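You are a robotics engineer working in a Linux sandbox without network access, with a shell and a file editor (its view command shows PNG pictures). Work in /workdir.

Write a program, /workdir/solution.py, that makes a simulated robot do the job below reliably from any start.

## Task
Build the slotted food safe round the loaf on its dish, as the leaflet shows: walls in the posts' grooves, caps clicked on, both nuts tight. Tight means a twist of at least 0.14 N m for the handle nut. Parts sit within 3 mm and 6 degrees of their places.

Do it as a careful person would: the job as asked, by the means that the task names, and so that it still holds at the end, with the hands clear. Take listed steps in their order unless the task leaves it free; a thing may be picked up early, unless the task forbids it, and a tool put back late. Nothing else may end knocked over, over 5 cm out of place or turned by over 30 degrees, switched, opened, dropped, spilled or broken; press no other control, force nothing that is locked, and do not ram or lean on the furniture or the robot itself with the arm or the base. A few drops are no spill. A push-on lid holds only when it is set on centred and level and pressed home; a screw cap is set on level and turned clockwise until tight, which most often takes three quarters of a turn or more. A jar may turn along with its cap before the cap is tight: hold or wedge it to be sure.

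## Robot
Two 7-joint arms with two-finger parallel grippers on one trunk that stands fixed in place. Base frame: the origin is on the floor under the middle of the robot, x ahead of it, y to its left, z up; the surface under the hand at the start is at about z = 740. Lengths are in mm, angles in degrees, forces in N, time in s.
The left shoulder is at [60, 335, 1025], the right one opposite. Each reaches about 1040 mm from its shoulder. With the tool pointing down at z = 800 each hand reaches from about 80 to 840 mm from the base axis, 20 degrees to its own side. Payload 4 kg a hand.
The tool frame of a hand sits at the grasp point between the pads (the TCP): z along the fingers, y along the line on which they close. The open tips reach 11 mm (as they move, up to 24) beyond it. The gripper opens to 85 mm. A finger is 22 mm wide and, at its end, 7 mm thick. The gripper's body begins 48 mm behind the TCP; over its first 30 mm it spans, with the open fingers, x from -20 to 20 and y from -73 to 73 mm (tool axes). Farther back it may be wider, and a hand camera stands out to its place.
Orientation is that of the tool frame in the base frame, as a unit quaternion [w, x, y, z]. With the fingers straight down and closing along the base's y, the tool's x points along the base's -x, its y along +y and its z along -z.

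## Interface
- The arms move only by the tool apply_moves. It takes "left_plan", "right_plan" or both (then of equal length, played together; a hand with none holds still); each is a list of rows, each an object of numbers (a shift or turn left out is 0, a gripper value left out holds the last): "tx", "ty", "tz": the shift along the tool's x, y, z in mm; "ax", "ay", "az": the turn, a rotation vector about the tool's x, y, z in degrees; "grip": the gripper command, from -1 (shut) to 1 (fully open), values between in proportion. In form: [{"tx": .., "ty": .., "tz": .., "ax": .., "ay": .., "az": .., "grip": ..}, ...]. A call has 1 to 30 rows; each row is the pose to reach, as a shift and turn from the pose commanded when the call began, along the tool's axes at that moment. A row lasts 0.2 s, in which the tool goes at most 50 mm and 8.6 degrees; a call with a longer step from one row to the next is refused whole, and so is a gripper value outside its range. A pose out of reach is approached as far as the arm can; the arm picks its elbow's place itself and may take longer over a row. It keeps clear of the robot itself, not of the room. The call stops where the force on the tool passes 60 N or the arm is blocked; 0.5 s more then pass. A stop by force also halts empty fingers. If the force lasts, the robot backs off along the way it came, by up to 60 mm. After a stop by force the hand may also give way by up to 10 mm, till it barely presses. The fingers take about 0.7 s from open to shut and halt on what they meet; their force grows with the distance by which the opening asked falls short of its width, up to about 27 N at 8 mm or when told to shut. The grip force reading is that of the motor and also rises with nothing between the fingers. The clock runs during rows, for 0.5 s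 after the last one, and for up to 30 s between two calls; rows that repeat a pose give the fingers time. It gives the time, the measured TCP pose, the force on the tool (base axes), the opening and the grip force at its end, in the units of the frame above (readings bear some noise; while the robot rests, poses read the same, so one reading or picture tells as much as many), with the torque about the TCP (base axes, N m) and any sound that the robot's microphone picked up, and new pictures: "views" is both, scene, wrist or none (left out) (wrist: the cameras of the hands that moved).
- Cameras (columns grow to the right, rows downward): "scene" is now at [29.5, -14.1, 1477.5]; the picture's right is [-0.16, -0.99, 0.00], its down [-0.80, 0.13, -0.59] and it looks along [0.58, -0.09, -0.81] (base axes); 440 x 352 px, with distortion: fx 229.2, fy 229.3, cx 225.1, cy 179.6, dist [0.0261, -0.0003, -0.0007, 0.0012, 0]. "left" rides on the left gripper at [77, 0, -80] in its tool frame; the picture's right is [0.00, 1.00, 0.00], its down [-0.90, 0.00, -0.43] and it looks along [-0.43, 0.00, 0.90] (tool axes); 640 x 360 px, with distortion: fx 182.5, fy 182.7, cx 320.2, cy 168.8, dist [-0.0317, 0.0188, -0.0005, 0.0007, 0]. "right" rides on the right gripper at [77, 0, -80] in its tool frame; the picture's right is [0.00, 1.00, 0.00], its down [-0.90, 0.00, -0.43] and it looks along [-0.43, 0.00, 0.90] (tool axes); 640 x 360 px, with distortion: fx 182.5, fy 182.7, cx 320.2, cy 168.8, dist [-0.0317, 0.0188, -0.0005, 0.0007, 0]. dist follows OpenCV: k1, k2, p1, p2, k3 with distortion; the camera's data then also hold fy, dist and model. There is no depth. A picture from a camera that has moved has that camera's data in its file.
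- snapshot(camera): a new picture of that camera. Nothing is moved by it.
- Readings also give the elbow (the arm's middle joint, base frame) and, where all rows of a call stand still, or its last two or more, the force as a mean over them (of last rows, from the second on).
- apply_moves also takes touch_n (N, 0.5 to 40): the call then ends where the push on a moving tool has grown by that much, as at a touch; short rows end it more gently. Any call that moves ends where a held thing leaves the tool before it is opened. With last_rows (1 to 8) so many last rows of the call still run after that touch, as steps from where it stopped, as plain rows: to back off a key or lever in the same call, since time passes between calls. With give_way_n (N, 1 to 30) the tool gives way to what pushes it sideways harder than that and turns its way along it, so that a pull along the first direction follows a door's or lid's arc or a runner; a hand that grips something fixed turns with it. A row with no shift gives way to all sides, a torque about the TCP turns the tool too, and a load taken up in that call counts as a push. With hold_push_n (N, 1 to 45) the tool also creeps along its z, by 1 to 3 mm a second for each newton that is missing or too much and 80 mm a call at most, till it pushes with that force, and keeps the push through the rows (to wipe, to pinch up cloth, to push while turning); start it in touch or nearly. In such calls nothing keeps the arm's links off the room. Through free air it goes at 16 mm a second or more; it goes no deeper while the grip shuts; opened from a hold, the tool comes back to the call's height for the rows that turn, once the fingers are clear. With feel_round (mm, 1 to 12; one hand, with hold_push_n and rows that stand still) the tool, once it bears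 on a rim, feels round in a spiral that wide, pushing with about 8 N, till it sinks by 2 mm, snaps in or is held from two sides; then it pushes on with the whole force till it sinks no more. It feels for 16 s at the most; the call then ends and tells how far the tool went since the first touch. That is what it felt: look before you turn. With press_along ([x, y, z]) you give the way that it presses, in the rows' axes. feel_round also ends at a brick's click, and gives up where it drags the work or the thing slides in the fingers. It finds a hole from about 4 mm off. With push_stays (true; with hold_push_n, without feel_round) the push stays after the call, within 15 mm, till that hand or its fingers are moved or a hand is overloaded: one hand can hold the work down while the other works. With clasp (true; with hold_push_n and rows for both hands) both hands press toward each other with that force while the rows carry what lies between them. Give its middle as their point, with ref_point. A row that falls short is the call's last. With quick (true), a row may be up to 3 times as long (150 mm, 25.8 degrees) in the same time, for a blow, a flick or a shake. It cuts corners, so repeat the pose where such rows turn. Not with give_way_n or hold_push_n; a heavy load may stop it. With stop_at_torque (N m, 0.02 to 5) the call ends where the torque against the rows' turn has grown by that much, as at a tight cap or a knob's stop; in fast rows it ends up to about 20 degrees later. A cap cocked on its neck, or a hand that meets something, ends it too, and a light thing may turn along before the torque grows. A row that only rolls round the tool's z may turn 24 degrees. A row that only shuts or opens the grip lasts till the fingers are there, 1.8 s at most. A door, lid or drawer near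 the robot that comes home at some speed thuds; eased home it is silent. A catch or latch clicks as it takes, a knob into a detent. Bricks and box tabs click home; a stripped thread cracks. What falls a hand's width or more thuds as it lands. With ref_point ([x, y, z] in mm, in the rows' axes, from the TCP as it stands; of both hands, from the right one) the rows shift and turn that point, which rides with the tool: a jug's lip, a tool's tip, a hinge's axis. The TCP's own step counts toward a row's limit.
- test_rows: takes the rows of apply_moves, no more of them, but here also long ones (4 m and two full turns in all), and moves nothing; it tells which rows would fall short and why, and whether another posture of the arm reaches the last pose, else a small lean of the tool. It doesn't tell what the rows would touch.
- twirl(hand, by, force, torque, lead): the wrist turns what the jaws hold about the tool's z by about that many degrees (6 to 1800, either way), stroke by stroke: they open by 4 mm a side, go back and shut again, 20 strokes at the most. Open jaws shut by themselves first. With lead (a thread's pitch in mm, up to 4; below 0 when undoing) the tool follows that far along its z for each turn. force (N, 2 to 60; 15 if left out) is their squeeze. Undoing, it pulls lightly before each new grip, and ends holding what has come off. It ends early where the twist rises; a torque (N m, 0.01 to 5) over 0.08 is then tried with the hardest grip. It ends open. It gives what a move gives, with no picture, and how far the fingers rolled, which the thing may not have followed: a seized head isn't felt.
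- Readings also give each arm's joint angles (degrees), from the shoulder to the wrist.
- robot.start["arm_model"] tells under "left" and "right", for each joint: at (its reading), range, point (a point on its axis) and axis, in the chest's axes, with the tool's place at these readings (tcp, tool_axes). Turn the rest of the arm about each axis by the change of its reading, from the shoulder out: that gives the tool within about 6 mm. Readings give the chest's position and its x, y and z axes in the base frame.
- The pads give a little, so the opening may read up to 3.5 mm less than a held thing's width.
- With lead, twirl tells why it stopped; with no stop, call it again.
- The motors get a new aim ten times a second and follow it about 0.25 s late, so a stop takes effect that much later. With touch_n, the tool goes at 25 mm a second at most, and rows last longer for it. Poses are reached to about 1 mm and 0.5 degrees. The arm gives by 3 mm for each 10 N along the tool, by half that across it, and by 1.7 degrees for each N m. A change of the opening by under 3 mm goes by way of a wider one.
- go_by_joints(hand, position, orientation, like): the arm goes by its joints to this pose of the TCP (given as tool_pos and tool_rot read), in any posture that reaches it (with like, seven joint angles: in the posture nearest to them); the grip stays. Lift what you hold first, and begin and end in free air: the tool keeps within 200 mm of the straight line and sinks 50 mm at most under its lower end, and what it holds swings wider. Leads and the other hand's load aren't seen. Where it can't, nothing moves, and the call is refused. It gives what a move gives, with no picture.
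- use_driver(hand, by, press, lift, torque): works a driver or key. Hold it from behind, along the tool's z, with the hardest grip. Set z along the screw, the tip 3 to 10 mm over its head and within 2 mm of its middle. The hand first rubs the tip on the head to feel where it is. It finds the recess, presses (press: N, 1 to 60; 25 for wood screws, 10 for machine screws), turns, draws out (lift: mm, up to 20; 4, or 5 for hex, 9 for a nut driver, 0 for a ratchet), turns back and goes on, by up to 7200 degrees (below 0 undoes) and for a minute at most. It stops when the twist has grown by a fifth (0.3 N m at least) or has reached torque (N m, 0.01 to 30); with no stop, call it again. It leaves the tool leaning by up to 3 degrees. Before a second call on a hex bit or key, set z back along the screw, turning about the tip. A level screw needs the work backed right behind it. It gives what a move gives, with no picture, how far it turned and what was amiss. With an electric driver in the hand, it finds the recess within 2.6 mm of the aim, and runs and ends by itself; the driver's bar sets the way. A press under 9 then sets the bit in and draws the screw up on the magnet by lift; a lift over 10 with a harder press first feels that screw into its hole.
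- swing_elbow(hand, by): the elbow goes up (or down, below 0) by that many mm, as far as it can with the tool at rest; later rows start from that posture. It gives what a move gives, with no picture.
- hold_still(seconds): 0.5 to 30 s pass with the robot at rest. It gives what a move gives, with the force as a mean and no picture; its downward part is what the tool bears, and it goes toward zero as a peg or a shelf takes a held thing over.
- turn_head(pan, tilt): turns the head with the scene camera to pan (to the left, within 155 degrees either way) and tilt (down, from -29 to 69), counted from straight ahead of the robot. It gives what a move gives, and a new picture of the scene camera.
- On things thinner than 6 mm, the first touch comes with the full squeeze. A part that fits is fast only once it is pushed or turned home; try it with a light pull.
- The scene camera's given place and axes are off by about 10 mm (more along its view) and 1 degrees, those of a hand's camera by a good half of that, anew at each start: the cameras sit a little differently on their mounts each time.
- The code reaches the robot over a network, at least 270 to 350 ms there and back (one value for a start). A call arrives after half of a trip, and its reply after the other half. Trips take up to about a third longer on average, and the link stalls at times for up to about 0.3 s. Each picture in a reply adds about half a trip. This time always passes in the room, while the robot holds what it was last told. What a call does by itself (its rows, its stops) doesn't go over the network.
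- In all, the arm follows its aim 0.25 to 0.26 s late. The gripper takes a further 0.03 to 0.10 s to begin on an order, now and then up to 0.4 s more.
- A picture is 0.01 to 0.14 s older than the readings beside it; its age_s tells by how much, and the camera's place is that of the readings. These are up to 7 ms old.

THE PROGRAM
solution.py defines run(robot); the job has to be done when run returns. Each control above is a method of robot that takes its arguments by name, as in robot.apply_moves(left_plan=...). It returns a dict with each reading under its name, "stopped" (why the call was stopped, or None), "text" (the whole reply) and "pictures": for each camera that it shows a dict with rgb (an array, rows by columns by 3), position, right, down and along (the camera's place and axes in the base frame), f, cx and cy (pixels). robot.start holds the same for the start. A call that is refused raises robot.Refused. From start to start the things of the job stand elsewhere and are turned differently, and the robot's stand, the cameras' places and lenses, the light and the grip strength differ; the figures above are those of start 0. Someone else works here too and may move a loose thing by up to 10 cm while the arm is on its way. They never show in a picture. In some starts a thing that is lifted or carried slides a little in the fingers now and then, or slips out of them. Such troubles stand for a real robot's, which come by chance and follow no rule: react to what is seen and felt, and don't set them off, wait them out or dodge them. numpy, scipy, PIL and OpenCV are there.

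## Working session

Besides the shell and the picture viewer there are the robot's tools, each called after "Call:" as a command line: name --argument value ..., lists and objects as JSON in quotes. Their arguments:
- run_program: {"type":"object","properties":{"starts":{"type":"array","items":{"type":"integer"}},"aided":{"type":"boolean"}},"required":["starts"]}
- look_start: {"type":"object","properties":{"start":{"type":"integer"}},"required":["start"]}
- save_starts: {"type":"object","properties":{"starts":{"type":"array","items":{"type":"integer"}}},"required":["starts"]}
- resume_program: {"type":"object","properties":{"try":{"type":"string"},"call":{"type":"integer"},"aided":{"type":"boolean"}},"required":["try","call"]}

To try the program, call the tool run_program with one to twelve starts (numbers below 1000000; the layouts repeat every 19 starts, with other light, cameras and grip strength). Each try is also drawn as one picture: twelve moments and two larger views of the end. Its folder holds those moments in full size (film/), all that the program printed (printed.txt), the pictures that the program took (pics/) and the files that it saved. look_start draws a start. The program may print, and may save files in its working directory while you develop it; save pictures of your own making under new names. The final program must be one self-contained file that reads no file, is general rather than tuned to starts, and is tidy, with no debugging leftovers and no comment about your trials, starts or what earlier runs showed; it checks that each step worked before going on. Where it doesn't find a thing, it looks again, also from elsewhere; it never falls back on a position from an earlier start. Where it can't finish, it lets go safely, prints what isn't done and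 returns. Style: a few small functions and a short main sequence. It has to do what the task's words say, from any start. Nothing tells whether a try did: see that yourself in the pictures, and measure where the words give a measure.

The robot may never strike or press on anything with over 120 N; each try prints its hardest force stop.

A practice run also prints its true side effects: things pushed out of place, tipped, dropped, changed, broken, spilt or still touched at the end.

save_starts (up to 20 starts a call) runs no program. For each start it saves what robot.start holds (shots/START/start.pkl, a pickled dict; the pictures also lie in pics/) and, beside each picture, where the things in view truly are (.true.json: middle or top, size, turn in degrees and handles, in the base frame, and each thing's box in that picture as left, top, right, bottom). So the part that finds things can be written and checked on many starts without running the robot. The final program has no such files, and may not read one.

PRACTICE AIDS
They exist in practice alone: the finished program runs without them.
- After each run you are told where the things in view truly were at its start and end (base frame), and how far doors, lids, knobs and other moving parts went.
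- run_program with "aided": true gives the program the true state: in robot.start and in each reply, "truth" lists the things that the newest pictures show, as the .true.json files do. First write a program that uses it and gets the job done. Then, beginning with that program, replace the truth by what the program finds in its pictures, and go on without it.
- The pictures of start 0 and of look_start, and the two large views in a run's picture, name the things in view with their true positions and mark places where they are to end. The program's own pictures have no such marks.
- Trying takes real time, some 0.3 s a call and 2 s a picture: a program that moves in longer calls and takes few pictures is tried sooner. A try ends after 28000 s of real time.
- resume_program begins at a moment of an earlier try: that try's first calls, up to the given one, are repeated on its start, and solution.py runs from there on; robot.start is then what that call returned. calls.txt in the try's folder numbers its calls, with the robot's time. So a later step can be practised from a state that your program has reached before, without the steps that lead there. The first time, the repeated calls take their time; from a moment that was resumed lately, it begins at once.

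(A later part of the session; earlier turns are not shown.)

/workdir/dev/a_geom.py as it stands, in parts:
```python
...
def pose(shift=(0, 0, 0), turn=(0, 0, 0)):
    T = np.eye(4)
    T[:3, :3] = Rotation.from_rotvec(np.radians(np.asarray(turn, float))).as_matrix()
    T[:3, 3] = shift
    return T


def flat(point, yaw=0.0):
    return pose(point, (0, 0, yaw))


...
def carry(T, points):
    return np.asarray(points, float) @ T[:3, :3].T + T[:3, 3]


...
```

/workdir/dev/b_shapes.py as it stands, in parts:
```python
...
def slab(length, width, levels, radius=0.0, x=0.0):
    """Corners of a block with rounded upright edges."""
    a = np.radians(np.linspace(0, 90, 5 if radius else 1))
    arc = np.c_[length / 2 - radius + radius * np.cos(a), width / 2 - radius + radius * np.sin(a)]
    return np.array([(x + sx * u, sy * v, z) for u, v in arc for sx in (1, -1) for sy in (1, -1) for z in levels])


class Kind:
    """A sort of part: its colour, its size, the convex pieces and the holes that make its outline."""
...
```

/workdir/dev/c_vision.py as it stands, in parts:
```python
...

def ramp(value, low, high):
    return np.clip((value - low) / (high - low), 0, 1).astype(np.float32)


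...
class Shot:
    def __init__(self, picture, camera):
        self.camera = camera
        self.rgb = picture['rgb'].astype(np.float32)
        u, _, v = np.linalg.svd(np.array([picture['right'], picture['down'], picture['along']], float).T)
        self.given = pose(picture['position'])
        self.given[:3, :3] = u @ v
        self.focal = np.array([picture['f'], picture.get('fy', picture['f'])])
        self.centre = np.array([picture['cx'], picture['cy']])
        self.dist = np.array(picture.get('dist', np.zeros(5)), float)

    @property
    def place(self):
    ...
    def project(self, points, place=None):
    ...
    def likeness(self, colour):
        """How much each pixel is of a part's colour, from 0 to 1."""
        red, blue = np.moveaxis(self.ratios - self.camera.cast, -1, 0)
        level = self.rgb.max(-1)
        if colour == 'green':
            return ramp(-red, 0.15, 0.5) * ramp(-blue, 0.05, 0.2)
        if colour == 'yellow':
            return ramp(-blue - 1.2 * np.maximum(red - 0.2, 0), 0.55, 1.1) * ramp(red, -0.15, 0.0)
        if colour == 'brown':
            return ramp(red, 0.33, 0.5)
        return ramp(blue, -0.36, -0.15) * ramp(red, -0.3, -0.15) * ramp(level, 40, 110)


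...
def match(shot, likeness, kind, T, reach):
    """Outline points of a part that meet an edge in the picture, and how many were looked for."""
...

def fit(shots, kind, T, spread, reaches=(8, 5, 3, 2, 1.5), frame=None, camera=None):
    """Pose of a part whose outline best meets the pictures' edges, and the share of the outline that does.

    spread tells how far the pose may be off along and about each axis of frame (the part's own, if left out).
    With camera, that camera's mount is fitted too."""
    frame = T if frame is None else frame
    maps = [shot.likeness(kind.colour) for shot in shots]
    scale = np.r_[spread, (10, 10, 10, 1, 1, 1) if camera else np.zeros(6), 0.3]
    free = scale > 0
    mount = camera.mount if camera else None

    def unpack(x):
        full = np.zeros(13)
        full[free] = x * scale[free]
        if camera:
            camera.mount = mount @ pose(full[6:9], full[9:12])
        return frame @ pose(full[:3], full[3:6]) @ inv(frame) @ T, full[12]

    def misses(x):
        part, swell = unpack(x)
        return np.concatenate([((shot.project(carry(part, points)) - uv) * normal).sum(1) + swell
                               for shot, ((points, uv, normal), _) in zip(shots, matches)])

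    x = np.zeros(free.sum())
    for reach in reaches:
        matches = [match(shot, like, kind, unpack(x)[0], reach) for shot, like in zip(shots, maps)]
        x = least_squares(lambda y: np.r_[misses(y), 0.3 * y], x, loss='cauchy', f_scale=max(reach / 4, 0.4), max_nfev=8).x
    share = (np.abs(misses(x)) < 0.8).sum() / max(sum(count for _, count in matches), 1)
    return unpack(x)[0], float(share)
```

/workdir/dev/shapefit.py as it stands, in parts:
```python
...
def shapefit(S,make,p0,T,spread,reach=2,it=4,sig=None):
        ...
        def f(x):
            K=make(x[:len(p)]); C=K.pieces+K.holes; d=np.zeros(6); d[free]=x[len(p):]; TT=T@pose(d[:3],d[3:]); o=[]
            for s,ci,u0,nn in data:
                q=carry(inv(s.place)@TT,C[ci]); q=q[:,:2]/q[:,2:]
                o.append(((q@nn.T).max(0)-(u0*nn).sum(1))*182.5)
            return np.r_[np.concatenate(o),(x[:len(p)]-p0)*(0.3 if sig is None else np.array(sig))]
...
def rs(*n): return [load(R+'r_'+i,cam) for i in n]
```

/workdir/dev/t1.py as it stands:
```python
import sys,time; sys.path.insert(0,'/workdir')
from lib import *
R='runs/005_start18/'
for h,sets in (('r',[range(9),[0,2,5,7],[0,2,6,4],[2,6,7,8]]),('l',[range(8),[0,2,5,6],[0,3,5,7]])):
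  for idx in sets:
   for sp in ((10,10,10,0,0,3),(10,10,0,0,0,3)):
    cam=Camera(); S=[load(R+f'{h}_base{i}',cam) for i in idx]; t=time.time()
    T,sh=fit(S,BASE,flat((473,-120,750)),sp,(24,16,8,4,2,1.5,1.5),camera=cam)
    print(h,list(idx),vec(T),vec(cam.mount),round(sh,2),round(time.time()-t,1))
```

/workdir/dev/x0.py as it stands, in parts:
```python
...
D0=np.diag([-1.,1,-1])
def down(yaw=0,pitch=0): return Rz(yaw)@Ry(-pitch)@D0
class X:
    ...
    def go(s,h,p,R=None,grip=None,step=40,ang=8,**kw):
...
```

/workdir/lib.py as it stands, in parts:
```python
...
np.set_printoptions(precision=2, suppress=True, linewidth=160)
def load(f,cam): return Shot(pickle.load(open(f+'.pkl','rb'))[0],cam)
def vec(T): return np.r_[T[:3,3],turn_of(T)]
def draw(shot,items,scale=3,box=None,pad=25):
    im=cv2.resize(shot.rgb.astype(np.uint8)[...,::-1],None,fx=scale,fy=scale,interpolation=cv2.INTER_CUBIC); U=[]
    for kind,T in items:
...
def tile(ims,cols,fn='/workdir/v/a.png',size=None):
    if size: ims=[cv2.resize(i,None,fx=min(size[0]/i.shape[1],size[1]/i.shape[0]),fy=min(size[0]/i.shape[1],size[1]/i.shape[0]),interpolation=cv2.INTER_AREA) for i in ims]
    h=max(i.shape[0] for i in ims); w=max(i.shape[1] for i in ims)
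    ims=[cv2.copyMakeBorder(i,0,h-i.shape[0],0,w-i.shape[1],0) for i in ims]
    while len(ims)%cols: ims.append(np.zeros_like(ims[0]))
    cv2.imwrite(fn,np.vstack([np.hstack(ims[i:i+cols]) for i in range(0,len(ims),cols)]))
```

View /workdir/v/a.png

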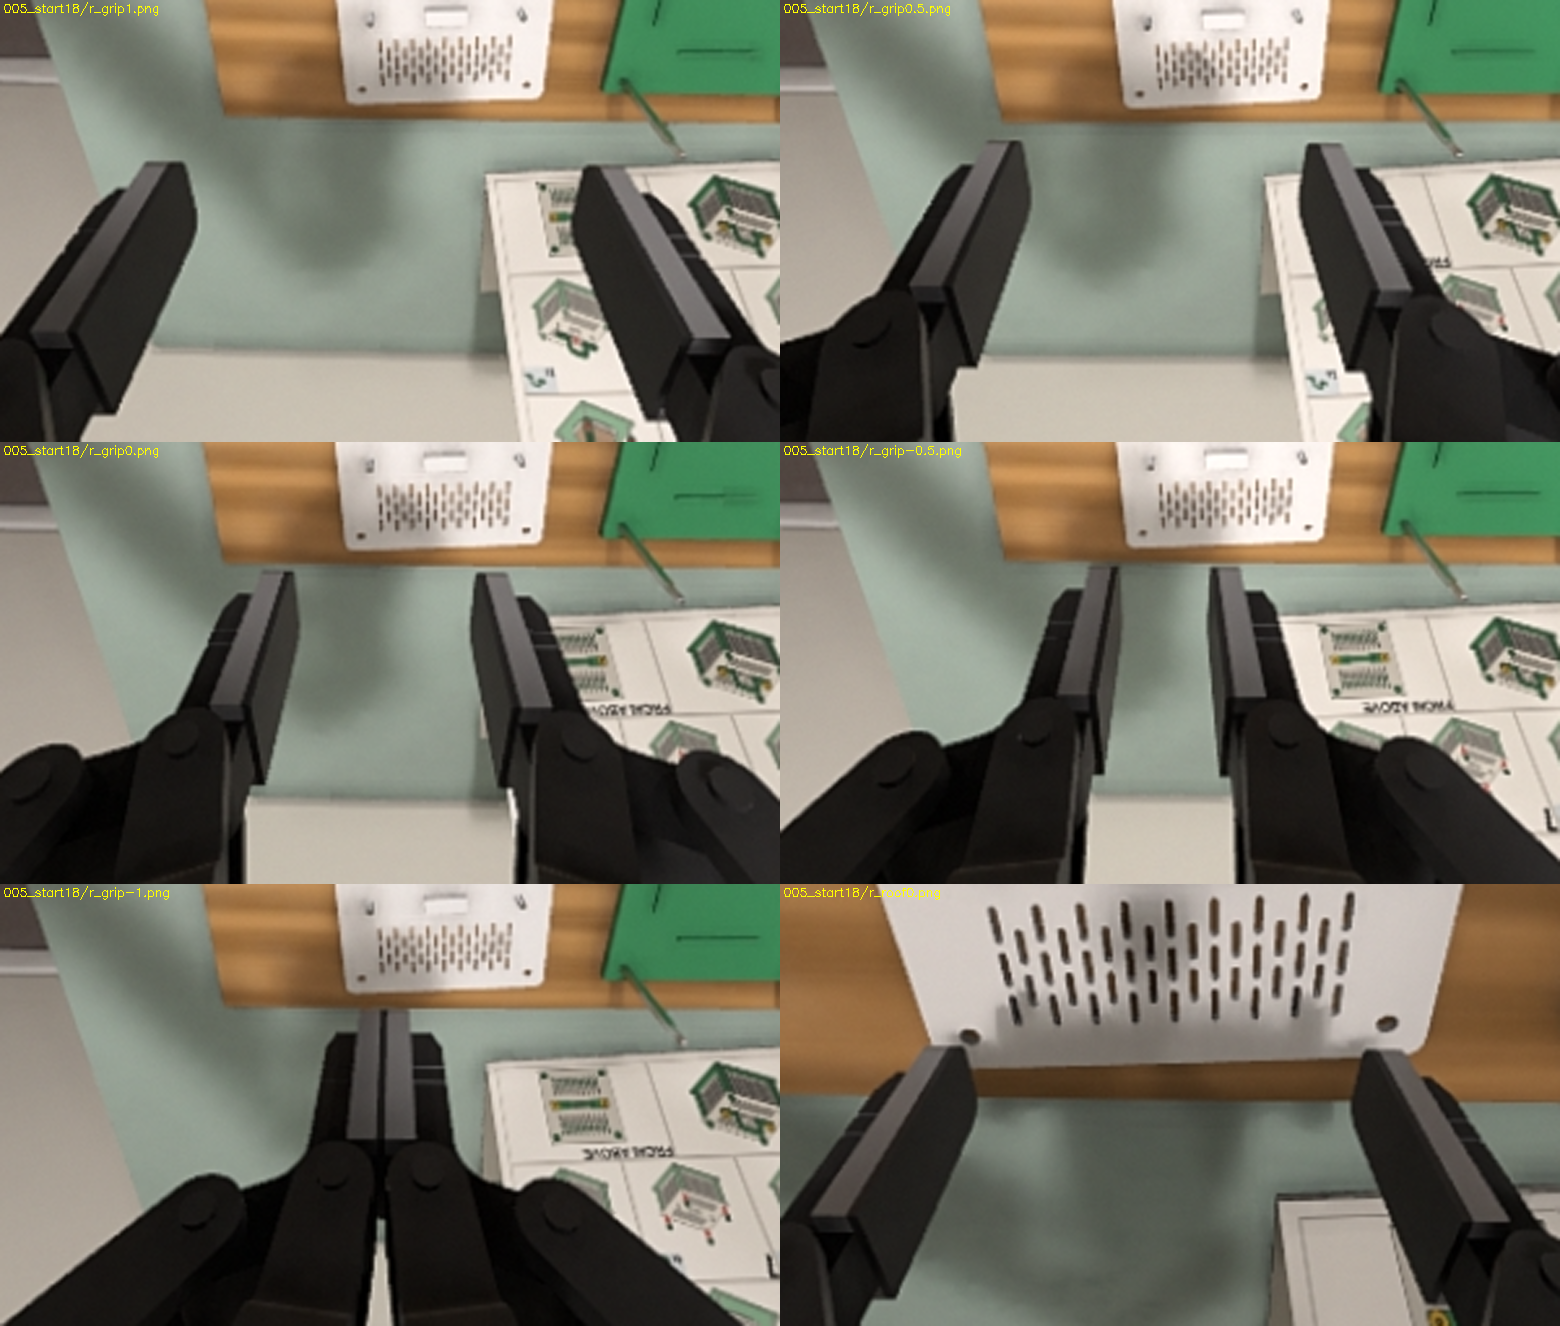

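```bash
cd /workdir; python3 - <<'E'
import re
s=open('dev/c_vision.py').read()
s=s.replace("""        if colour == 'brown':""","""        if colour == 'dark':
            return 1 - ramp(level, 40, 150)
        if colour == 'brown':""")
open('dev/c_vision.py','w').write(s)
s=open('lib.py').read()
s=s.replace("def load(f,cam): return Shot(pickle.load(open(f+'.pkl','rb'))[0],cam)","""def load(f,cam):
    pic,st,tr=pickle.load(open(f+'.pkl','rb')); s=Shot(pic,cam); h='right' if f.split('/')[-1][0]=='r' else 'left'
    s.tool=pose(st[h+'_tool_pos']); s.tool[:3,:3]=Rotation.from_quat(np.roll(st[h+'_tool_rot'],-1)).as_matrix(); s.opening=st[h+'_opening']
    return s""")
open('lib.py','w').write(s)
E
cat > dev/t4.py <<'E'
from shapefit import *
S=rs(*[f'base{i}' for i in range(9)],'rod0','post0','post2','roof0','post3','dish0','grip1')
N=np.array([vec(inv(s.tool)@s.given) for s in S]); print(N.mean(0),N.std(0)); print(np.round(inv(S[0].tool)@S[0].given,4).tolist())
def local(S):
    for s in S: s.given=inv(s.tool)@s.given
    return S
def mk(p):
    e,y,t,w,l,x0,y0=p
    return Kind('p','dark',(0,0,0),180,[slab(w,t,(e-l,e))+[x0,y0+sg*(y+t/2),0] for sg in (1,-1)])
K,T=shapefit(local(S),mk,[11,42.6,7,22,37.5,0,0],np.eye(4),(0,0,0,0,0,1e-6),reach=2,sig=[.1,.1,.1,.1,.1,.1,.1])
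K,T=shapefit(S,mk,[11,42.6,7,22,37.5,0,0],np.eye(4),(0,0,0,0,0,1e-6),reach=2,sig=[.1,.1,.1,.1,.1,100,100])
ims=[draw(S[i],[(K,T)],4,'auto') for i in (0,12)]
for g,e in ((0.5,18),(0,22),(-0.5,24)):
    s=local(rs(f'grip{g}')); print(s[0].opening); K,T=shapefit(s,mk,[e,s[0].opening/2,7,22,37.5,0,0],np.eye(4),(0,0,0,0,0,1e-6),reach=2,sig=[.1,.1,.1,100,.1,100,100]); ims.append(draw(s[0],[(K,T)],4,'auto'))
tile(ims[:3],1)
E
cd dev; python3 t4.py
```

```text
[ 76.59   0.19 -80.07 -19.97 -20.11  88.34] [0.42 0.34 0.41 0.09 0.11 0.04]
[[0.0012, -0.9012, -0.4333, 77.1608], [1.0, 0.0011, 0.0004, 0.3392], [0.0001, -0.4333, 0.9012, -80.3467], [0.0, 0.0, 0.0, 1.0]]
[ 1075.56   624.93   124.88   280.28   549.32 -1092.37   -21.18] [ 0.    0.    0.    0.    0.   -0.04] share 0.5 mad 0.227
[15.22 44.99  0.   32.98 39.54 -0.    0.3 ] [ 0.    0.    0.    0.    0.   -0.02] share 0.34 mad 0.443
64.7
[16.92 32.   10.11 22.   36.28 -0.    0.  ] [ 0.    0.    0.    0.    0.   -0.69] share 0.4 mad 0.161
42.7
[20.08 21.11  6.66 22.   35.64 -0.    0.  ] [ 0.    0.    0.    0.    0.   -1.05] share 0.43 mad 0.126
21.1
[23.08 10.68  6.89 22.   36.48 -0.    0.  ] [ 0.   0.   0.   0.   0.  -1.4] share 0.46 mad 0.156
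```

View /workdir/v/a.png

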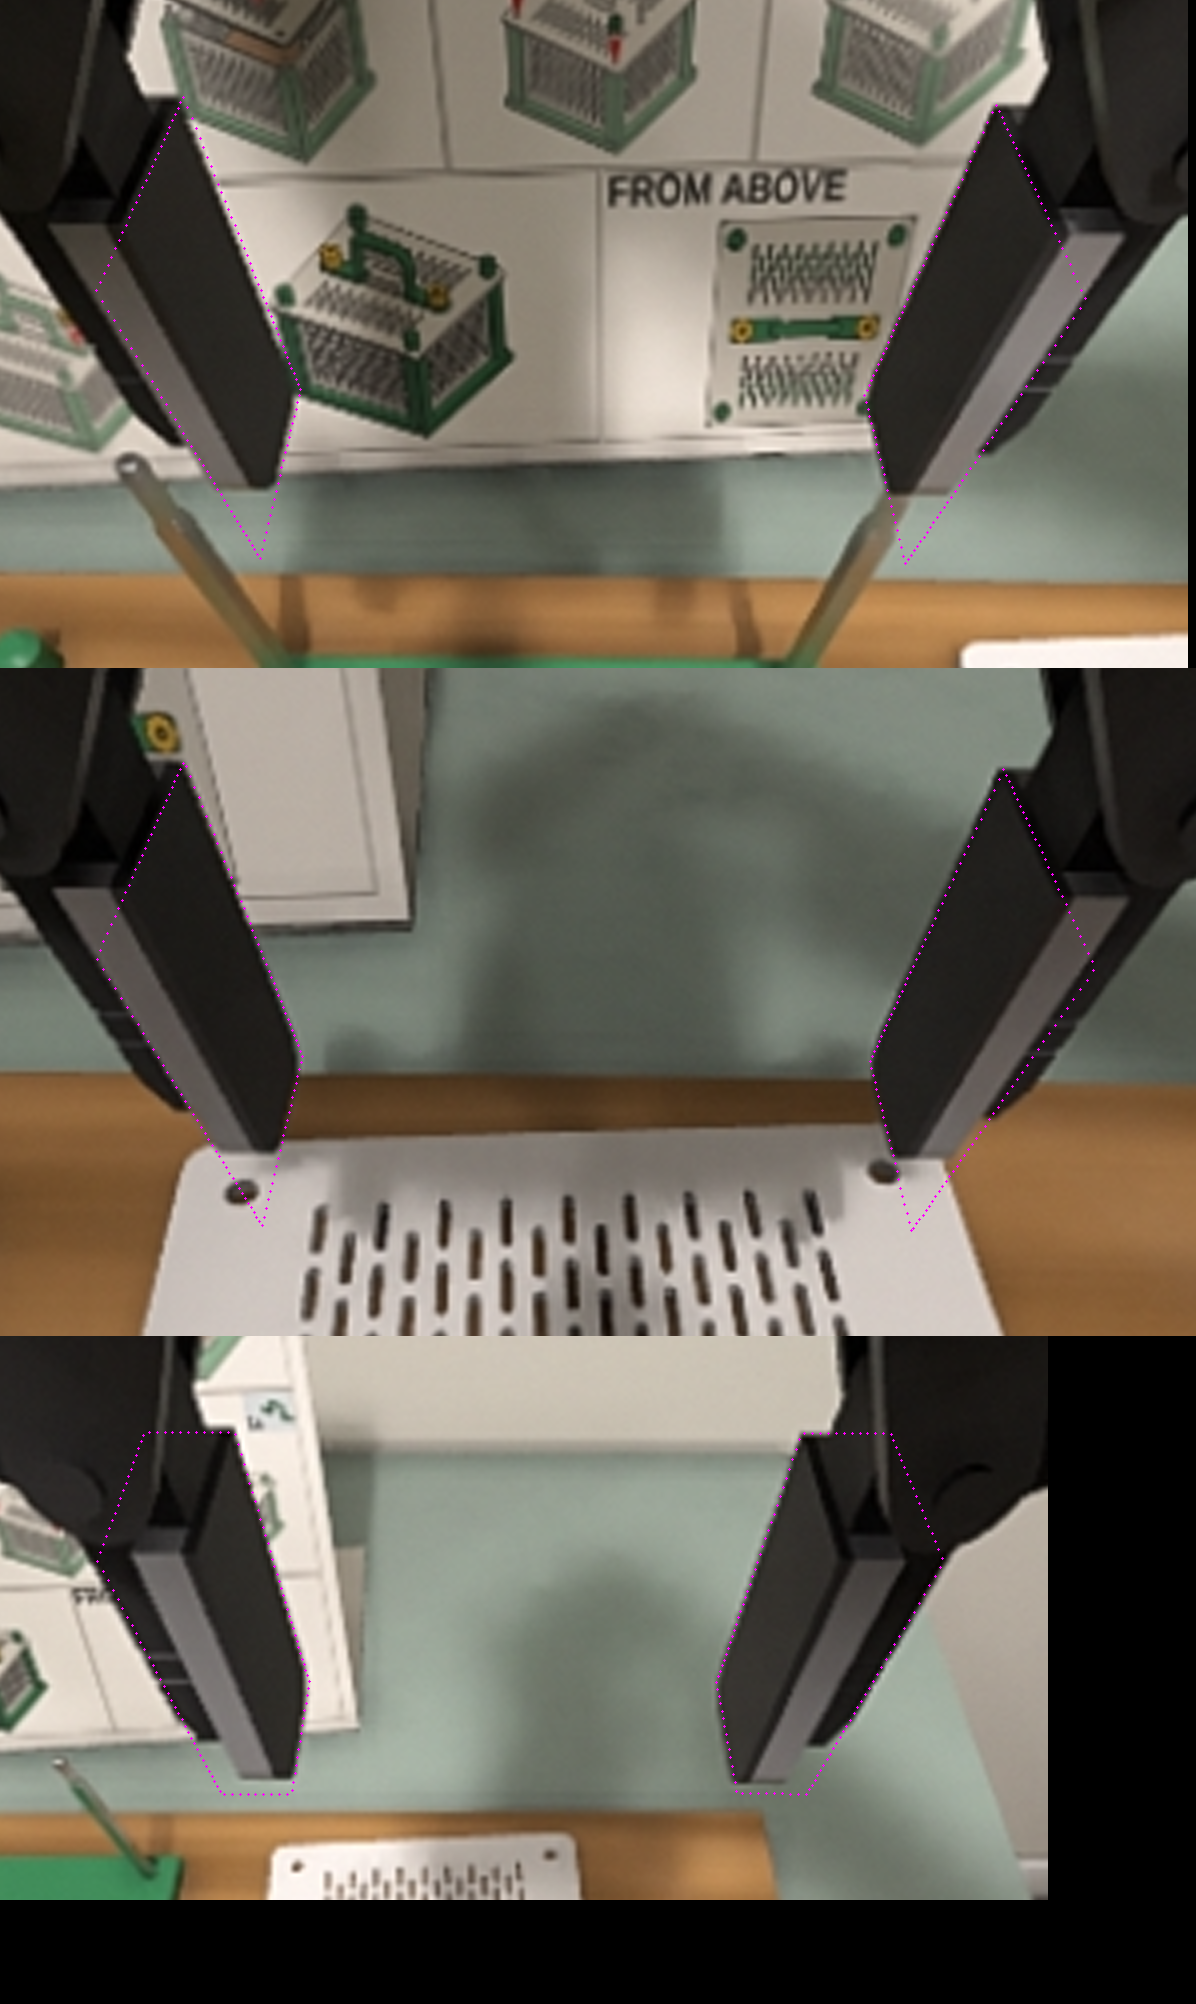

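```bash
cd /workdir; python3 - <<'E'
import pickle,os,numpy as np
from lib import *
o=[]
for s in os.listdir('shots'):
    d=pickle.load(open(f'shots/{s}/start.pkl','rb'))
    for h in ('left','right'):
        T=pose(d[h+'_tool_pos']); T[:3,:3]=Rotation.from_quat(np.roll(d[h+'_tool_rot'],-1)).as_matrix()
        N=inv(T)@Shot(d['pictures'][h],None).given
        o.append(np.r_[N[:3,3],np.degrees(np.arctan2(-N[0,2],N[2,2])),np.degrees(N[1,2]),np.degrees(N[0,0])])
np.set_printoptions(precision=3); print(np.mean(o,0),np.std(o,0))
E
cat > dev/t4.py <<'E'
from shapefit import *
S=rs(*[f'base{i}' for i in range(9)],'rod0','post0','post2','roof0','post3','dish0','grip1')
NOM=pose((77,0,-80),(0,-25.5,0))@flat((0,0,0),90)
def local(S):
    for s in S: s.given=NOM
    return S
def mk(p):
    e,y,t,w,l,x0,y0=p
    return Kind('p','dark',(0,0,0),180,[slab(w,t,(e-l,e))+[x0,y0+sg*(y+t/2),0] for sg in (1,-1)])
local(S)
K,T=shapefit(S,mk,[10.5,42.6,6.5,22,37.5,0,0],np.eye(4),(0,0,0,0,0,1e-6),reach=1.5,sig=[3,3,10,10,10,3,3])
K,T=shapefit(S,mk,[10.5,42.6,6.5,22,37.5,0,0],np.eye(4),(0,0,0,0,0,1e-6),reach=1.5,sig=[3,3,10,10,10,100,100])
ims=[draw(S[i],[(K,np.eye(4))],4,'auto',8) for i in (0,12)]
tile(ims[:3],1)
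E
cd dev; python3 t4.py
```

```text
[ 76.876   0.011 -80.026  25.471  -0.016   0.015] [0.247 0.287 0.35  0.074 0.057 0.054]
[11.41 42.75  6.46 21.98 37.5  -0.23  0.33] [0.   0.   0.   0.   0.   0.15] share 0.47 mad 0.103
[11.41 42.75  6.46 21.99 37.5  -0.23  0.33] [0.   0.   0.   0.   0.   0.15] share 0.48 mad 0.106
```

View /workdir/v/a.png

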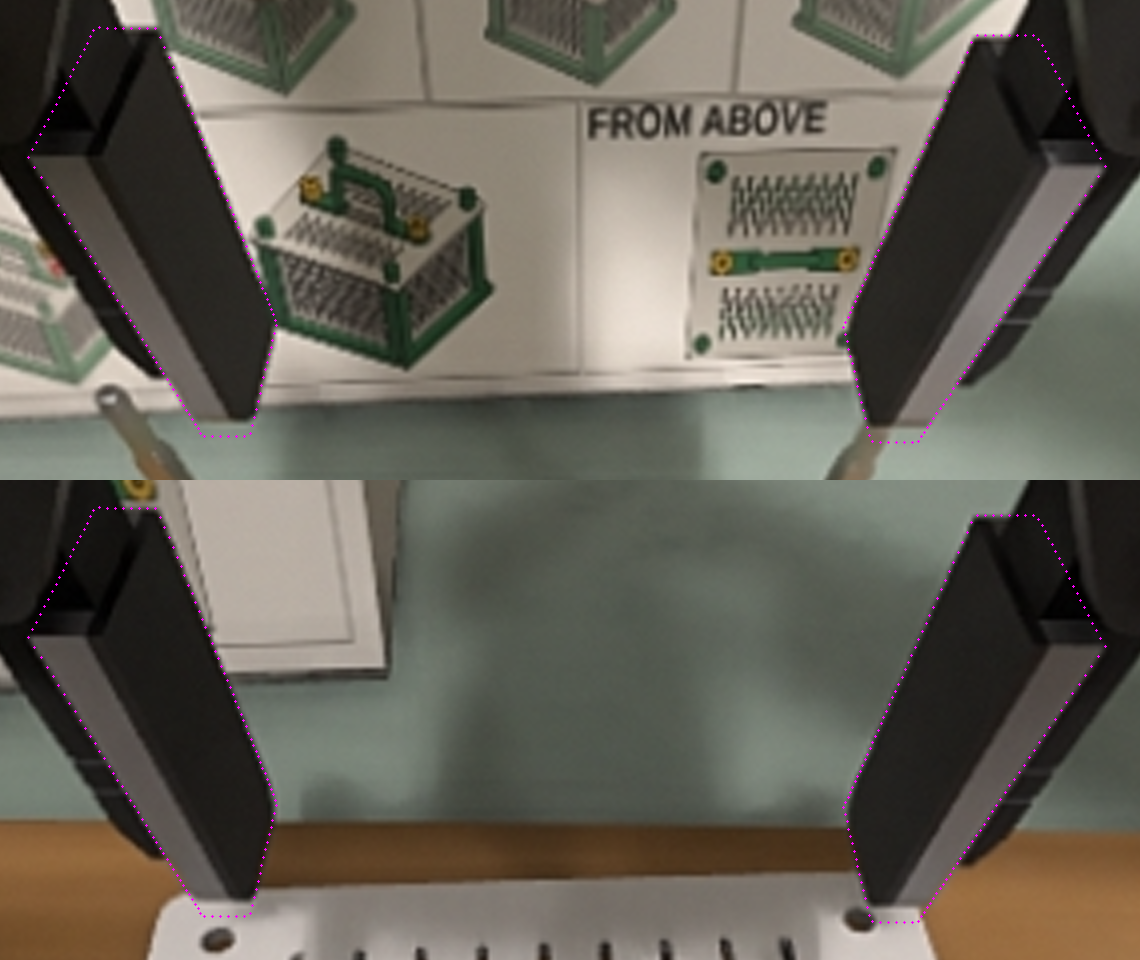

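```bash
cd /workdir; cat > dev/t4.py <<'E'
from shapefit import *
S=rs(*[f'base{i}' for i in range(9)],'rod0','post0','post2','roof0','post3','dish0','grip1')
NOM=pose((77,0,-80),(0,-25.48,0))@flat((0,0,0),90)
for s in S: s.given=NOM
def mk(p):
    e,y,t,w,l,x0,y0,r=p
    return Kind('p','dark',(0,0,0),180,[np.r_[slab(w,t,(e-l,e-r)),slab(w-2*r,t,(e,))]+[x0,y0+sg*(y+t/2),0] for sg in (1,-1)])
K,T=shapefit(S,mk,[11.4,42.7,6.5,22,37.5,0,0,2.5],np.eye(4),(0,0,0,0,0,1e-6),reach=1.5,sig=[1,1,10,10,10,1,1,.3])
def mk(p):
    e,y,t,w,l,x0,y0,r=p
    return Kind('p','dark',(0,0,0),180,[np.r_[slab(w,t,(e-l,e))]+[x0,y0+sg*(y+t/2),0] for sg in (1,-1)])
K2,T=shapefit(S,mk,[7,42.,6.5,22,35,0,0,2.5],np.eye(4),(0,0,0,0,0,1e-6),reach=3,sig=[.1,.1,10,.1,.1,10,10,.3])
ims=[draw(S[i],[(k,np.eye(4))],4,'auto',8) for i,k in ((12,K),(12,K2))]
tile(ims[:3],1)
E
cd dev; python3 t4.py
```

```text
[11.4  42.69  6.46 21.99 37.51 -0.1   0.29  3.08] [0.   0.   0.   0.   0.   0.06] share 0.54 mad 0.094
[ 9.93 41.91  8.3  18.85 38.82  0.    0.29  2.5 ] [0.   0.   0.   0.   0.   0.03] share 0.47 mad 0.105
```

View /workdir/v/a.png

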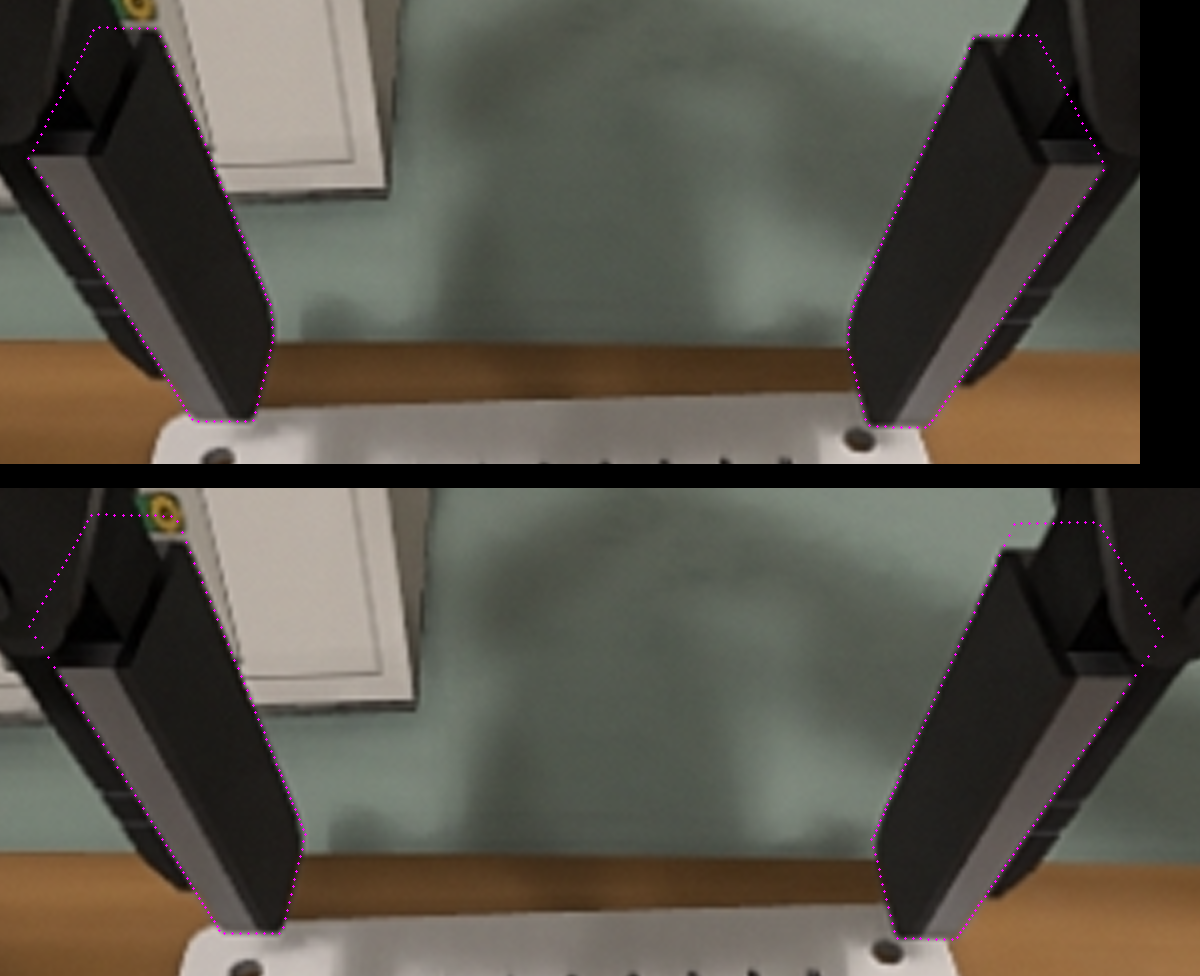

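```bash
cd /workdir; cat > dev/e3.py <<'E'
def run(robot):
    x=X(robot)
    def rd(r,tag):
        pic=robot.snapshot(camera='right')['pictures']['right'] if tag[-1]=='*' else None
        s=''
        if pic is not None:
            Rc=np.array([pic['right'],pic['down'],pic['along']]).T; a=np.radians(25.48)
            N=np.array([[0,1,0],[-np.cos(a),0,-np.sin(a)],[-np.sin(a),0,np.cos(a)]]).T
            Rt=Rc@N.T; s=f" cam->tool {np.array(pic['position'])-Rt@[77,0,-80]} {Rot.from_matrix(Rt@D0).as_rotvec(degrees=True)}"
        print(tag,r['time_s'],r['right_tool_pos'],r['right_tool_rot'],r['right_force'],r['right_wrist_torque'],r['stopped'],s)
    x.go('left',[400,330,1080],down(0))
    x.go('right',[472,-120,950],down(0),grip=-1); rd(x.s,'arrive')
    for i in range(3): rd(robot.hold_still(seconds=.5),'hold*' if i!=1 else 'hold')
    for i in range(4):
        rd(robot.apply_moves(right_plan=[{'ty':.3}]),'y+.3')
        rd(robot.hold_still(seconds=.5),'  hold*')
    for i in range(3):
        rd(robot.apply_moves(right_plan=[{'ty':-.5},{'ty':-.5}]),'y-.5*')
    for i in range(3):
        rd(robot.apply_moves(right_plan=[{'tx':-.5},{'tx':-.5}]),'x+.5*')
    x.s=robot.apply_moves(right_plan=[{'tz':40},{'tz':80},{'tz':120},{'tz':150}]); rd(x.s,'down150')
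    rd(robot.hold_still(seconds=.5),'  hold')
    x.s=robot.apply_moves(right_plan=[{'tz':2*i} for i in range(1,16)],touch_n=3); rd(x.s,'touch'); print(x.s['text'])
    rd(robot.hold_still(seconds=.5),'  hold')
    for i in range(3): x.s=robot.apply_moves(right_plan=[{'tz':1}]*3); rd(x.s,'push')
    x.go('right',[472,-120,950],down(0))
    x.go('right',[340,-200,950],down(0))
    x.go('right',[340,-200,900],down(0))
    x.go('right',[472,-120,950],down(0))
    x.go('right',[350,-110,950],down(-90))
    x.go('right',[350,-110,900],down(-90)); rd(x.s,'there')
    x.go('right',[450,-240,950],down(0))
    x.go('right',[380,-260,950],down(0)); x.go('right',[380,-260,790],down(0))
    x.s=robot.apply_moves(right_plan=[{'tz':30}],touch_n=3); rd(x.s,'touch board')
    rd(robot.hold_still(seconds=.5),'  hold')
    x.go('right',[380,-260,950],down(0))
    print(robot.test_rows(right_plan=[{'tz':10},{'ty':700}]))
    print(robot.swing_elbow(hand='right',by=80)['text'])
E
cat dev/x0.py dev/e3.py > solution.py
```

```text
(no output)
```

Call:
run_program --starts '[18]'

```text
start 18: the program ran to its end; ended at 67 s after 52 calls; force stops 0; side effects: none; picture: runs/006_start18/film.png
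truly, at the start (base frame, mm): cake dish middle [297.0, -290.0, 758.0], turned -70.0 degrees; carrot cake loaf middle [245.0, -439.0, 770.0], turned -99.0 degrees; corner post middle [287.0, -20.0, 792.0], turned -90.0 degrees; corner post middle [287.0, -78.0, 792.0], turned -180.0 degrees; corner post middle [287.0, -136.0, 792.0], turned 90.0 degrees; corner post middle [287.0, -194.0, 792.0], turned 0.0 degrees; slotted wall middle [269.0, 220.0, 792.0], turned -90.0 degrees; slotted wall middle [314.0, 220.0, 792.0], turned -90.0 degrees; slotted wall middle [359.0, 220.0, 792.0], turned -90.0 degrees; slotted wall middle [404.0, 220.0, 792.0], turned -90.0 degrees; slotted roof middle [487.0, -355.0, 761.0], turned -87.0 degrees; bow handle middle [493.0, 150.0, 776.0], turned -65.0 degrees; rod cap middle [561.0, 49.0, 758.0], turned -80.0 degrees; rod cap middle [472.0, -4.0, 758.0], turned -42.0 degrees; rod cap middle [299.0, 70.0, 758.0], turned -136.0 degrees; rod cap middle [257.0, 97.0, 758.0], turned -103.0 degrees
truly, at the end (base frame, mm): cake dish middle [297.0, -290.0, 758.0], turned -70.0 degrees; carrot cake loaf middle [245.0, -439.0, 770.0], turned -99.0 degrees; corner post middle [287.0, -20.0, 792.0], turned -90.0 degrees; corner post middle [287.0, -78.0, 792.0], turned -180.0 degrees; corner post middle [287.0, -136.0, 792.0], turned 90.0 degrees; corner post middle [287.0, -194.0, 792.0], turned 0.0 degrees; slotted wall middle [269.0, 220.0, 792.0], turned -90.0 degrees; slotted wall middle [314.0, 220.0, 792.0], turned -90.0 degrees; slotted wall middle [359.0, 220.0, 792.0], turned -90.0 degrees; slotted wall middle [404.0, 220.0, 792.0], turned -90.0 degrees; slotted roof middle [487.0, -355.0, 761.0], turned -87.0 degrees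; bow handle middle [493.0, 150.0, 776.0], turned -65.0 degrees; rod cap middle [561.0, 49.0, 758.0], turned -80.0 degrees; rod cap middle [472.0, -4.0, 758.0], turned -42.0 degrees; rod cap middle [299.0, 70.0, 758.0], turned -136.0 degrees; rod cap middle [257.0, 97.0, 758.0], turned -103.0 degrees
les: [-4.6, 53.8, -52.8, 101.1, 53.0, 53.7, 108.5]
right_elbow: [394.6, -365.5, 1277.0]
right joints allow a turn about the tool's z of: [360.0, -80.0]
chest position: [-0.0, 0.0, 1024.8]
chest axes: [[1.0, 0.0, 0.0], [0.0, 1.0, 0.0], [0.0, 0.0, 1.0]]
head pan, tilt: [-15.7, 60.3]
stopped in row 9 (right hand): the force on the tool changed by as much as was asked; the commanded pose now lies on the row's line, as far along as the tool got
  hold 37.9 [473.3, -120.6, 785.7] [0.001, 0.002, 1.0, 0.0] [0.3, 0.3, 0.0] [-0.01, 0.03, -0.05] None 
push 39.2 [472.8, -120.5, 785.7] [0.002, 0.002, 1.0, 0.0] [1.1, -1.6, 2.5] [0.01, -0.03, 0.0] None 
push 40.6 [472.8, -120.4, 785.7] [0.0, 0.002, 1.0, -0.001] [-0.4, -2.0, 2.8] [-0.02, -0.01, -0.01] None 
push 42.1 [472.8, -120.4, 785.7] [0.0, 0.002, 1.0, -0.001] [0.3, -1.7, 6.0] [-0.02, 0.04, 0.04] None 
there 53.1 [349.6, -109.1, 898.7] [0.001, 0.706, 0.708, -0.001] [0.0, -0.8, 0.8] [0.02, 0.0, 0.03] None 
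touch board 61.2 [378.4, -260.5, 774.0] [-0.005, 0.002, 1.0, -0.001] [-0.7, -0.8, 2.3] [0.0, -0.01, -0.03] stopped in row 1 (right hand): the force on the tool changed by as much as was asked; the commanded pose now lies on the row's line, as far along as the tool got 
  hold 62.5 [379.9, -260.5, 774.2] [-0.005, 0.002, 1.0, -0.001] [0.7, 0.0, -0.3] [0.01, 0.01, -0.02] None 
{'stopped': None, 'text': 'right hand would fall short: row 2 (row 2: the arm would meet the other arm; short by 220.0 mm and 0.0 degrees; no clear posture reaches the last pose from here)', 'right hand would fall short': 'row 2 (row 2: the arm would meet the other arm; short by 220.0 mm and 0.0 degrees; no clear posture reaches the last pose from here)', 'pictures': {}}
time_s: 66.7
left_tool_pos: [399.6, 328.7, 1079.8]
left_tool_rot: [0.0, 0.0, 1.0, 0.0]
left_force: [0.5, 0.0, 0.1]
left_wrist_torque: [0.01, -0.02, -0.03]
left_opening: 85.1
left_grasp_force: 0.0
left_joint angles: [-35.5, 6.5, -39.7, 95.0, 4.2, 80.0, 175.2]
left_elbow: [91.7, 362.9, 1443.7]
right_tool_pos: [377.4, -260.0, 947.2]
right_tool_rot: [0.001, -0.003, 1.0, -0.001]
right_force: [-0.2, 0.1, -0.1]
right_wrist_torque: [0.01, 0.03, -0.02]
right_opening: 0.0
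right_grasp_force: 22.5
right_joint angles: [-26.5, 14.5, -46.7, 115.1, 12.9, 55.5, 153.6]
right_elbow: [146.5, -380.1, 1434.7]
right hand out of reach, approached as far as the arm can: row 1
chest position: [-0.0, 0.0, 1024.8]
chest axes: [[1.0, 0.0, 0.0], [0.0, 1.0, 0.0], [0.0, 0.0, 1.0]]
head pan, tilt: [-15.7, 60.3]
```

```bash
cd /workdir; head -32 runs/006*/printed.txt
```

```text
arrive 5.0 [473.3, -118.8, 949.1] [0.001, 0.002, 1.0, 0.0] [0.6, 0.2, 0.6] [0.04, -0.05, -0.04] None 
hold* 6.2 [473.3, -118.8, 948.9] [0.001, 0.002, 1.0, 0.0] [-0.3, 0.1, -0.2] [-0.02, 0.01, 0.03] None  cam->tool [ 473.88 -118.62  949.37] [-0.08 -0.2  -0.15]
hold 8.0 [473.3, -118.8, 949.0] [0.001, 0.002, 1.0, 0.0] [-0.4, -0.2, 0.0] [-0.01, 0.01, 0.02] None 
hold* 9.2 [473.3, -118.8, 949.0] [0.001, 0.002, 1.0, 0.0] [0.2, -0.5, 0.5] [0.02, 0.02, 0.02] None  cam->tool [ 473.88 -118.62  949.47] [-0.08 -0.2  -0.15]
y+.3 11.4 [472.4, -118.6, 949.2] [0.001, 0.002, 1.0, 0.0] [-0.5, -0.7, -0.7] [0.07, -0.03, -0.01] None 
  hold* 12.7 [472.4, -118.6, 949.2] [0.001, 0.002, 1.0, 0.0] [0.5, -0.3, 0.2] [0.01, 0.03, 0.0] None  cam->tool [ 473.05 -118.5   949.04] [-0.05 -0.18 -0.17]
y+.3 14.2 [472.4, -118.6, 949.2] [0.001, 0.002, 1.0, 0.0] [-0.1, 0.2, 0.4] [0.03, 0.02, 0.01] None 
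  hold* 15.4 [472.4, -118.6, 949.2] [0.001, 0.002, 1.0, 0.0] [-0.4, -0.1, 0.0] [0.02, -0.01, 0.0] None  cam->tool [ 473.05 -118.5   949.04] [-0.05 -0.18 -0.17]
y+.3 16.9 [472.4, -118.6, 949.2] [0.001, 0.002, 1.0, 0.0] [0.2, -0.2, 0.6] [-0.03, 0.02, -0.03] None 
  hold* 18.2 [472.4, -118.6, 949.2] [0.001, 0.002, 1.0, 0.0] [-0.6, 0.2, -0.2] [0.04, 0.0, 0.01] None  cam->tool [ 473.05 -118.5   949.04] [-0.05 -0.18 -0.17]
y+.3 19.6 [472.4, -118.6, 949.2] [0.001, 0.002, 1.0, 0.0] [0.8, -0.7, 0.3] [-0.03, -0.02, 0.02] None 
  hold* 20.9 [472.4, -118.6, 949.2] [0.001, 0.002, 1.0, 0.0] [0.1, -0.2, -0.4] [-0.02, -0.01, 0.01] None  cam->tool [ 473.05 -118.5   949.04] [-0.05 -0.18 -0.17]
y-.5* 22.5 [472.2, -119.5, 949.0] [0.001, 0.002, 1.0, 0.0] [-0.4, 0.8, 0.5] [0.0, -0.02, -0.04] None  cam->tool [ 472.67 -119.32  949.46] [-0.07 -0.19 -0.16]
y-.5* 24.1 [471.7, -120.5, 950.2] [0.001, 0.002, 1.0, 0.0] [-0.8, -0.5, -0.5] [0.0, 0.0, 0.03] None  cam->tool [ 472.38 -120.31  950.57] [-0.06 -0.2  -0.16]
y-.5* 25.8 [471.6, -120.5, 950.2] [0.001, 0.002, 1.0, 0.0] [0.2, 1.0, 0.3] [-0.01, 0.0, -0.05] None  cam->tool [ 472.47 -120.31  950.46] [-0.07 -0.19 -0.16]
x+.5* 27.4 [472.8, -120.5, 950.1] [0.001, 0.002, 1.0, 0.0] [-0.8, 0.4, 0.6] [0.01, 0.0, 0.0] None  cam->tool [ 473.26 -120.51  950.25] [-0.07 -0.19 -0.16]
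x+.5* 29.0 [472.8, -120.5, 950.2] [0.001, 0.002, 1.0, 0.0] [-0.8, -1.2, 0.4] [-0.01, -0.01, 0.0] None  cam->tool [ 473.27 -120.52  950.27] [-0.08 -0.2  -0.16]
x+.5* 30.6 [473.1, -119.6, 950.2] [0.001, 0.002, 1.0, 0.0] [0.3, 0.0, 0.9] [-0.01, 0.02, 0.0] None  cam->tool [ 473.65 -119.35  950.44] [-0.09 -0.18 -0.16]
down150 32.7 [471.1, -119.0, 801.9] [0.0, 0.001, 1.0, 0.0] [0.1, 0.0, -0.6] [-0.03, 0.0, 0.0] None 
  hold 34.0 [470.6, -119.6, 802.0] [0.001, 0.002, 1.0, 0.0] [0.7, -0.4, -0.7] [0.0, -0.01, 0.0] None 
touch 36.6 [473.2, -120.7, 785.7] [0.001, 0.002, 1.0, 0.0] [0.2, -0.5, 0.6] [0.0, 0.01, 0.0] stopped in row 9 (right hand): the force on the tool changed by as much as was asked; the commanded pose now lies on the row's line, as far along as the tool got 
time_s: 36.6
left_tool_pos: [399.6, 328.6, 1079.8]
left_tool_rot: [0.0, 0.0, 1.0, 0.0]
left_force: [-0.8, -0.8, 0.2]
left_wrist_torque: [0.01, -0.02, 0.03]
left_opening: 85.1
left_grasp_force: 0.1
left_joint angles: [-35.5, 6.5, -39.7, 95.0, 4.2, 80.0, 175.2]
left_elbow: [93.3, 360.7, 1442.2]
right_tool_pos: [473.2, -120.7, 785.7]
right_tool_rot: [0.001, 0.002, 1.0, 0.0]
```

```bash
cd /workdir; python3 - <<'E'
s=open('dev/c_vision.py').read()
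i=s.index('def fit(')
s=s[:i]+'''def fit(shots, kind, T, spread, reaches=(8, 5, 3, 2, 1.5), frame=None, camera=None):
    """Pose of a part whose outline best meets the pictures' edges, and the share of the outline that does.

    spread tells how far the pose may be off along and about each axis of frame (the part's own, if left out).
    With camera, that camera's mount is fitted too, with the help of the open pads in its pictures."""
    frame = T if frame is None else frame
    views = [(shot, shot.likeness(kind.colour), kind, None) for shot in shots]
    pads = [(shot, shot.likeness(PADS.colour), PADS, shot.tool) for shot in shots if camera]
    scale = np.r_[spread, (10, 10, 10, 1, 1, 1) if camera else np.zeros(6), 0.3]
    free = scale > 0
    mount = camera.mount if camera else None

    def unpack(x):
        full = np.zeros(13)
        full[free] = x * scale[free]
        if camera:
            camera.mount = mount @ pose(full[6:9], full[9:12])
        return frame @ pose(full[:3], full[3:6]) @ inv(frame) @ T, full[12]

    def misses(x):
        part, swell = unpack(x)
        return np.concatenate([((shot.project(carry(part if at is None else at, points)) - uv) * normal).sum(1)
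                               + swell * (at is None) for shot, at, ((points, uv, normal), _) in matches])

    x = np.zeros(free.sum())
    for reach in reaches:
        part = unpack(x)[0]
        matches = [(shot, at, match(shot, like, what, part if at is None else at, reach))
                   for shot, like, what, at in views + (pads if reach < 6 else [])]
        x = least_squares(lambda y: np.r_[misses(y), 0.3 * y], x, loss='cauchy', f_scale=max(reach / 4, 0.4), max_nfev=8).x
    share = (np.abs(misses(x)) < 0.8).sum() / max(sum(count for _, _, (_, count) in matches), 1)
    return unpack(x)[0], float(share)

'''
s=s.replace("""        self.dist = np.array(picture.get('dist', np.zeros(5)), float)
""","""        self.dist = np.array(picture.get('dist', np.zeros(5)), float)
        self.tool = self.given @ inv(HAND_CAMERA)
""")
s=s.replace("""def ramp(""","""HAND_CAMERA = pose((77, 0, -80), (0, -25.48, 0)) @ pose(turn=(0, 0, 90))


def ramp(""",1)
open('dev/c_vision.py','w').write(s)
s=open('dev/b_shapes.py').read()
i=s.index('BASE =')
s=s[:i]+'''PADS = Kind('pads', 'dark', (22, 98, 37.5), 180,
            [np.r_[slab(22, 6.5, (-26.1, 8.3)), slab(15.8, 6.5, (11.4,))] + (0, y, 0) for y in (-45.95, 45.95)])
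BASE = Kind('base', 'green', (180, 180, 12), 180,
            [np.r_[slab(172, 172, (0,)), slab(178.5, 178.5, (3.5, 10.3)), slab(177, 177, (11.2,))]])
'''
open('dev/b_shapes.py','w').write(s)
s=open('lib.py').read()
i=s.index("    s.tool=pose("); j=s.index("s.opening=")
s=s[:i]+"    "+s[j:]
open('lib.py','w').write(s)
E
sed -i 's/for sp in ((10,10,10,0,0,3),(10,10,0,0,0,3))/for sp in ((10,10,10,0,0,3),)/; s/(24,16,8,4,2,1.5,1.5)/(24,16,8,5,3,2,1.5,1.5)/' dev/t1.py; python3 dev/t1.py
```

```text
r [0, 1, 2, 3, 4, 5, 6, 7, 8] [ 472.67 -120.17  750.43    0.      0.      0.01] [ 1.5  -7.32 11.38 -0.14 -0.04 -0.44] 0.66 0.7
r [0, 2, 5, 7] [ 472.68 -120.18  750.74    0.      0.      0.03] [ 1.38 -7.39 11.41 -0.18  0.01 -0.47] 0.68 0.3
r [0, 2, 6, 4] [ 472.56 -120.16  749.96    0.      0.      0.01] [ 1.61 -7.34 11.39 -0.15 -0.07 -0.4 ] 0.65 0.4
r [2, 6, 7, 8] [ 472.75 -120.2   750.59    0.      0.     -0.05] [ 1.47 -7.33 11.39 -0.14 -0.03 -0.45] 0.67 0.4
l [0, 1, 2, 3, 4, 5, 6, 7] [ 472.64 -120.41  750.86    0.      0.      0.15] [-3.3  -0.62  6.47  0.6  -0.23 -0.6 ] 0.66 0.7
l [0, 2, 5, 6] [ 472.71 -120.47  750.98    0.      0.      0.1 ] [-3.27 -0.6   6.46  0.6  -0.25 -0.61] 0.69 0.4
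l [0, 3, 5, 7] [ 472.01 -121.02  765.23    0.      0.      2.89] [-3.08  4.81 -7.45  0.29  0.5  -3.19] 0.48 0.4
```

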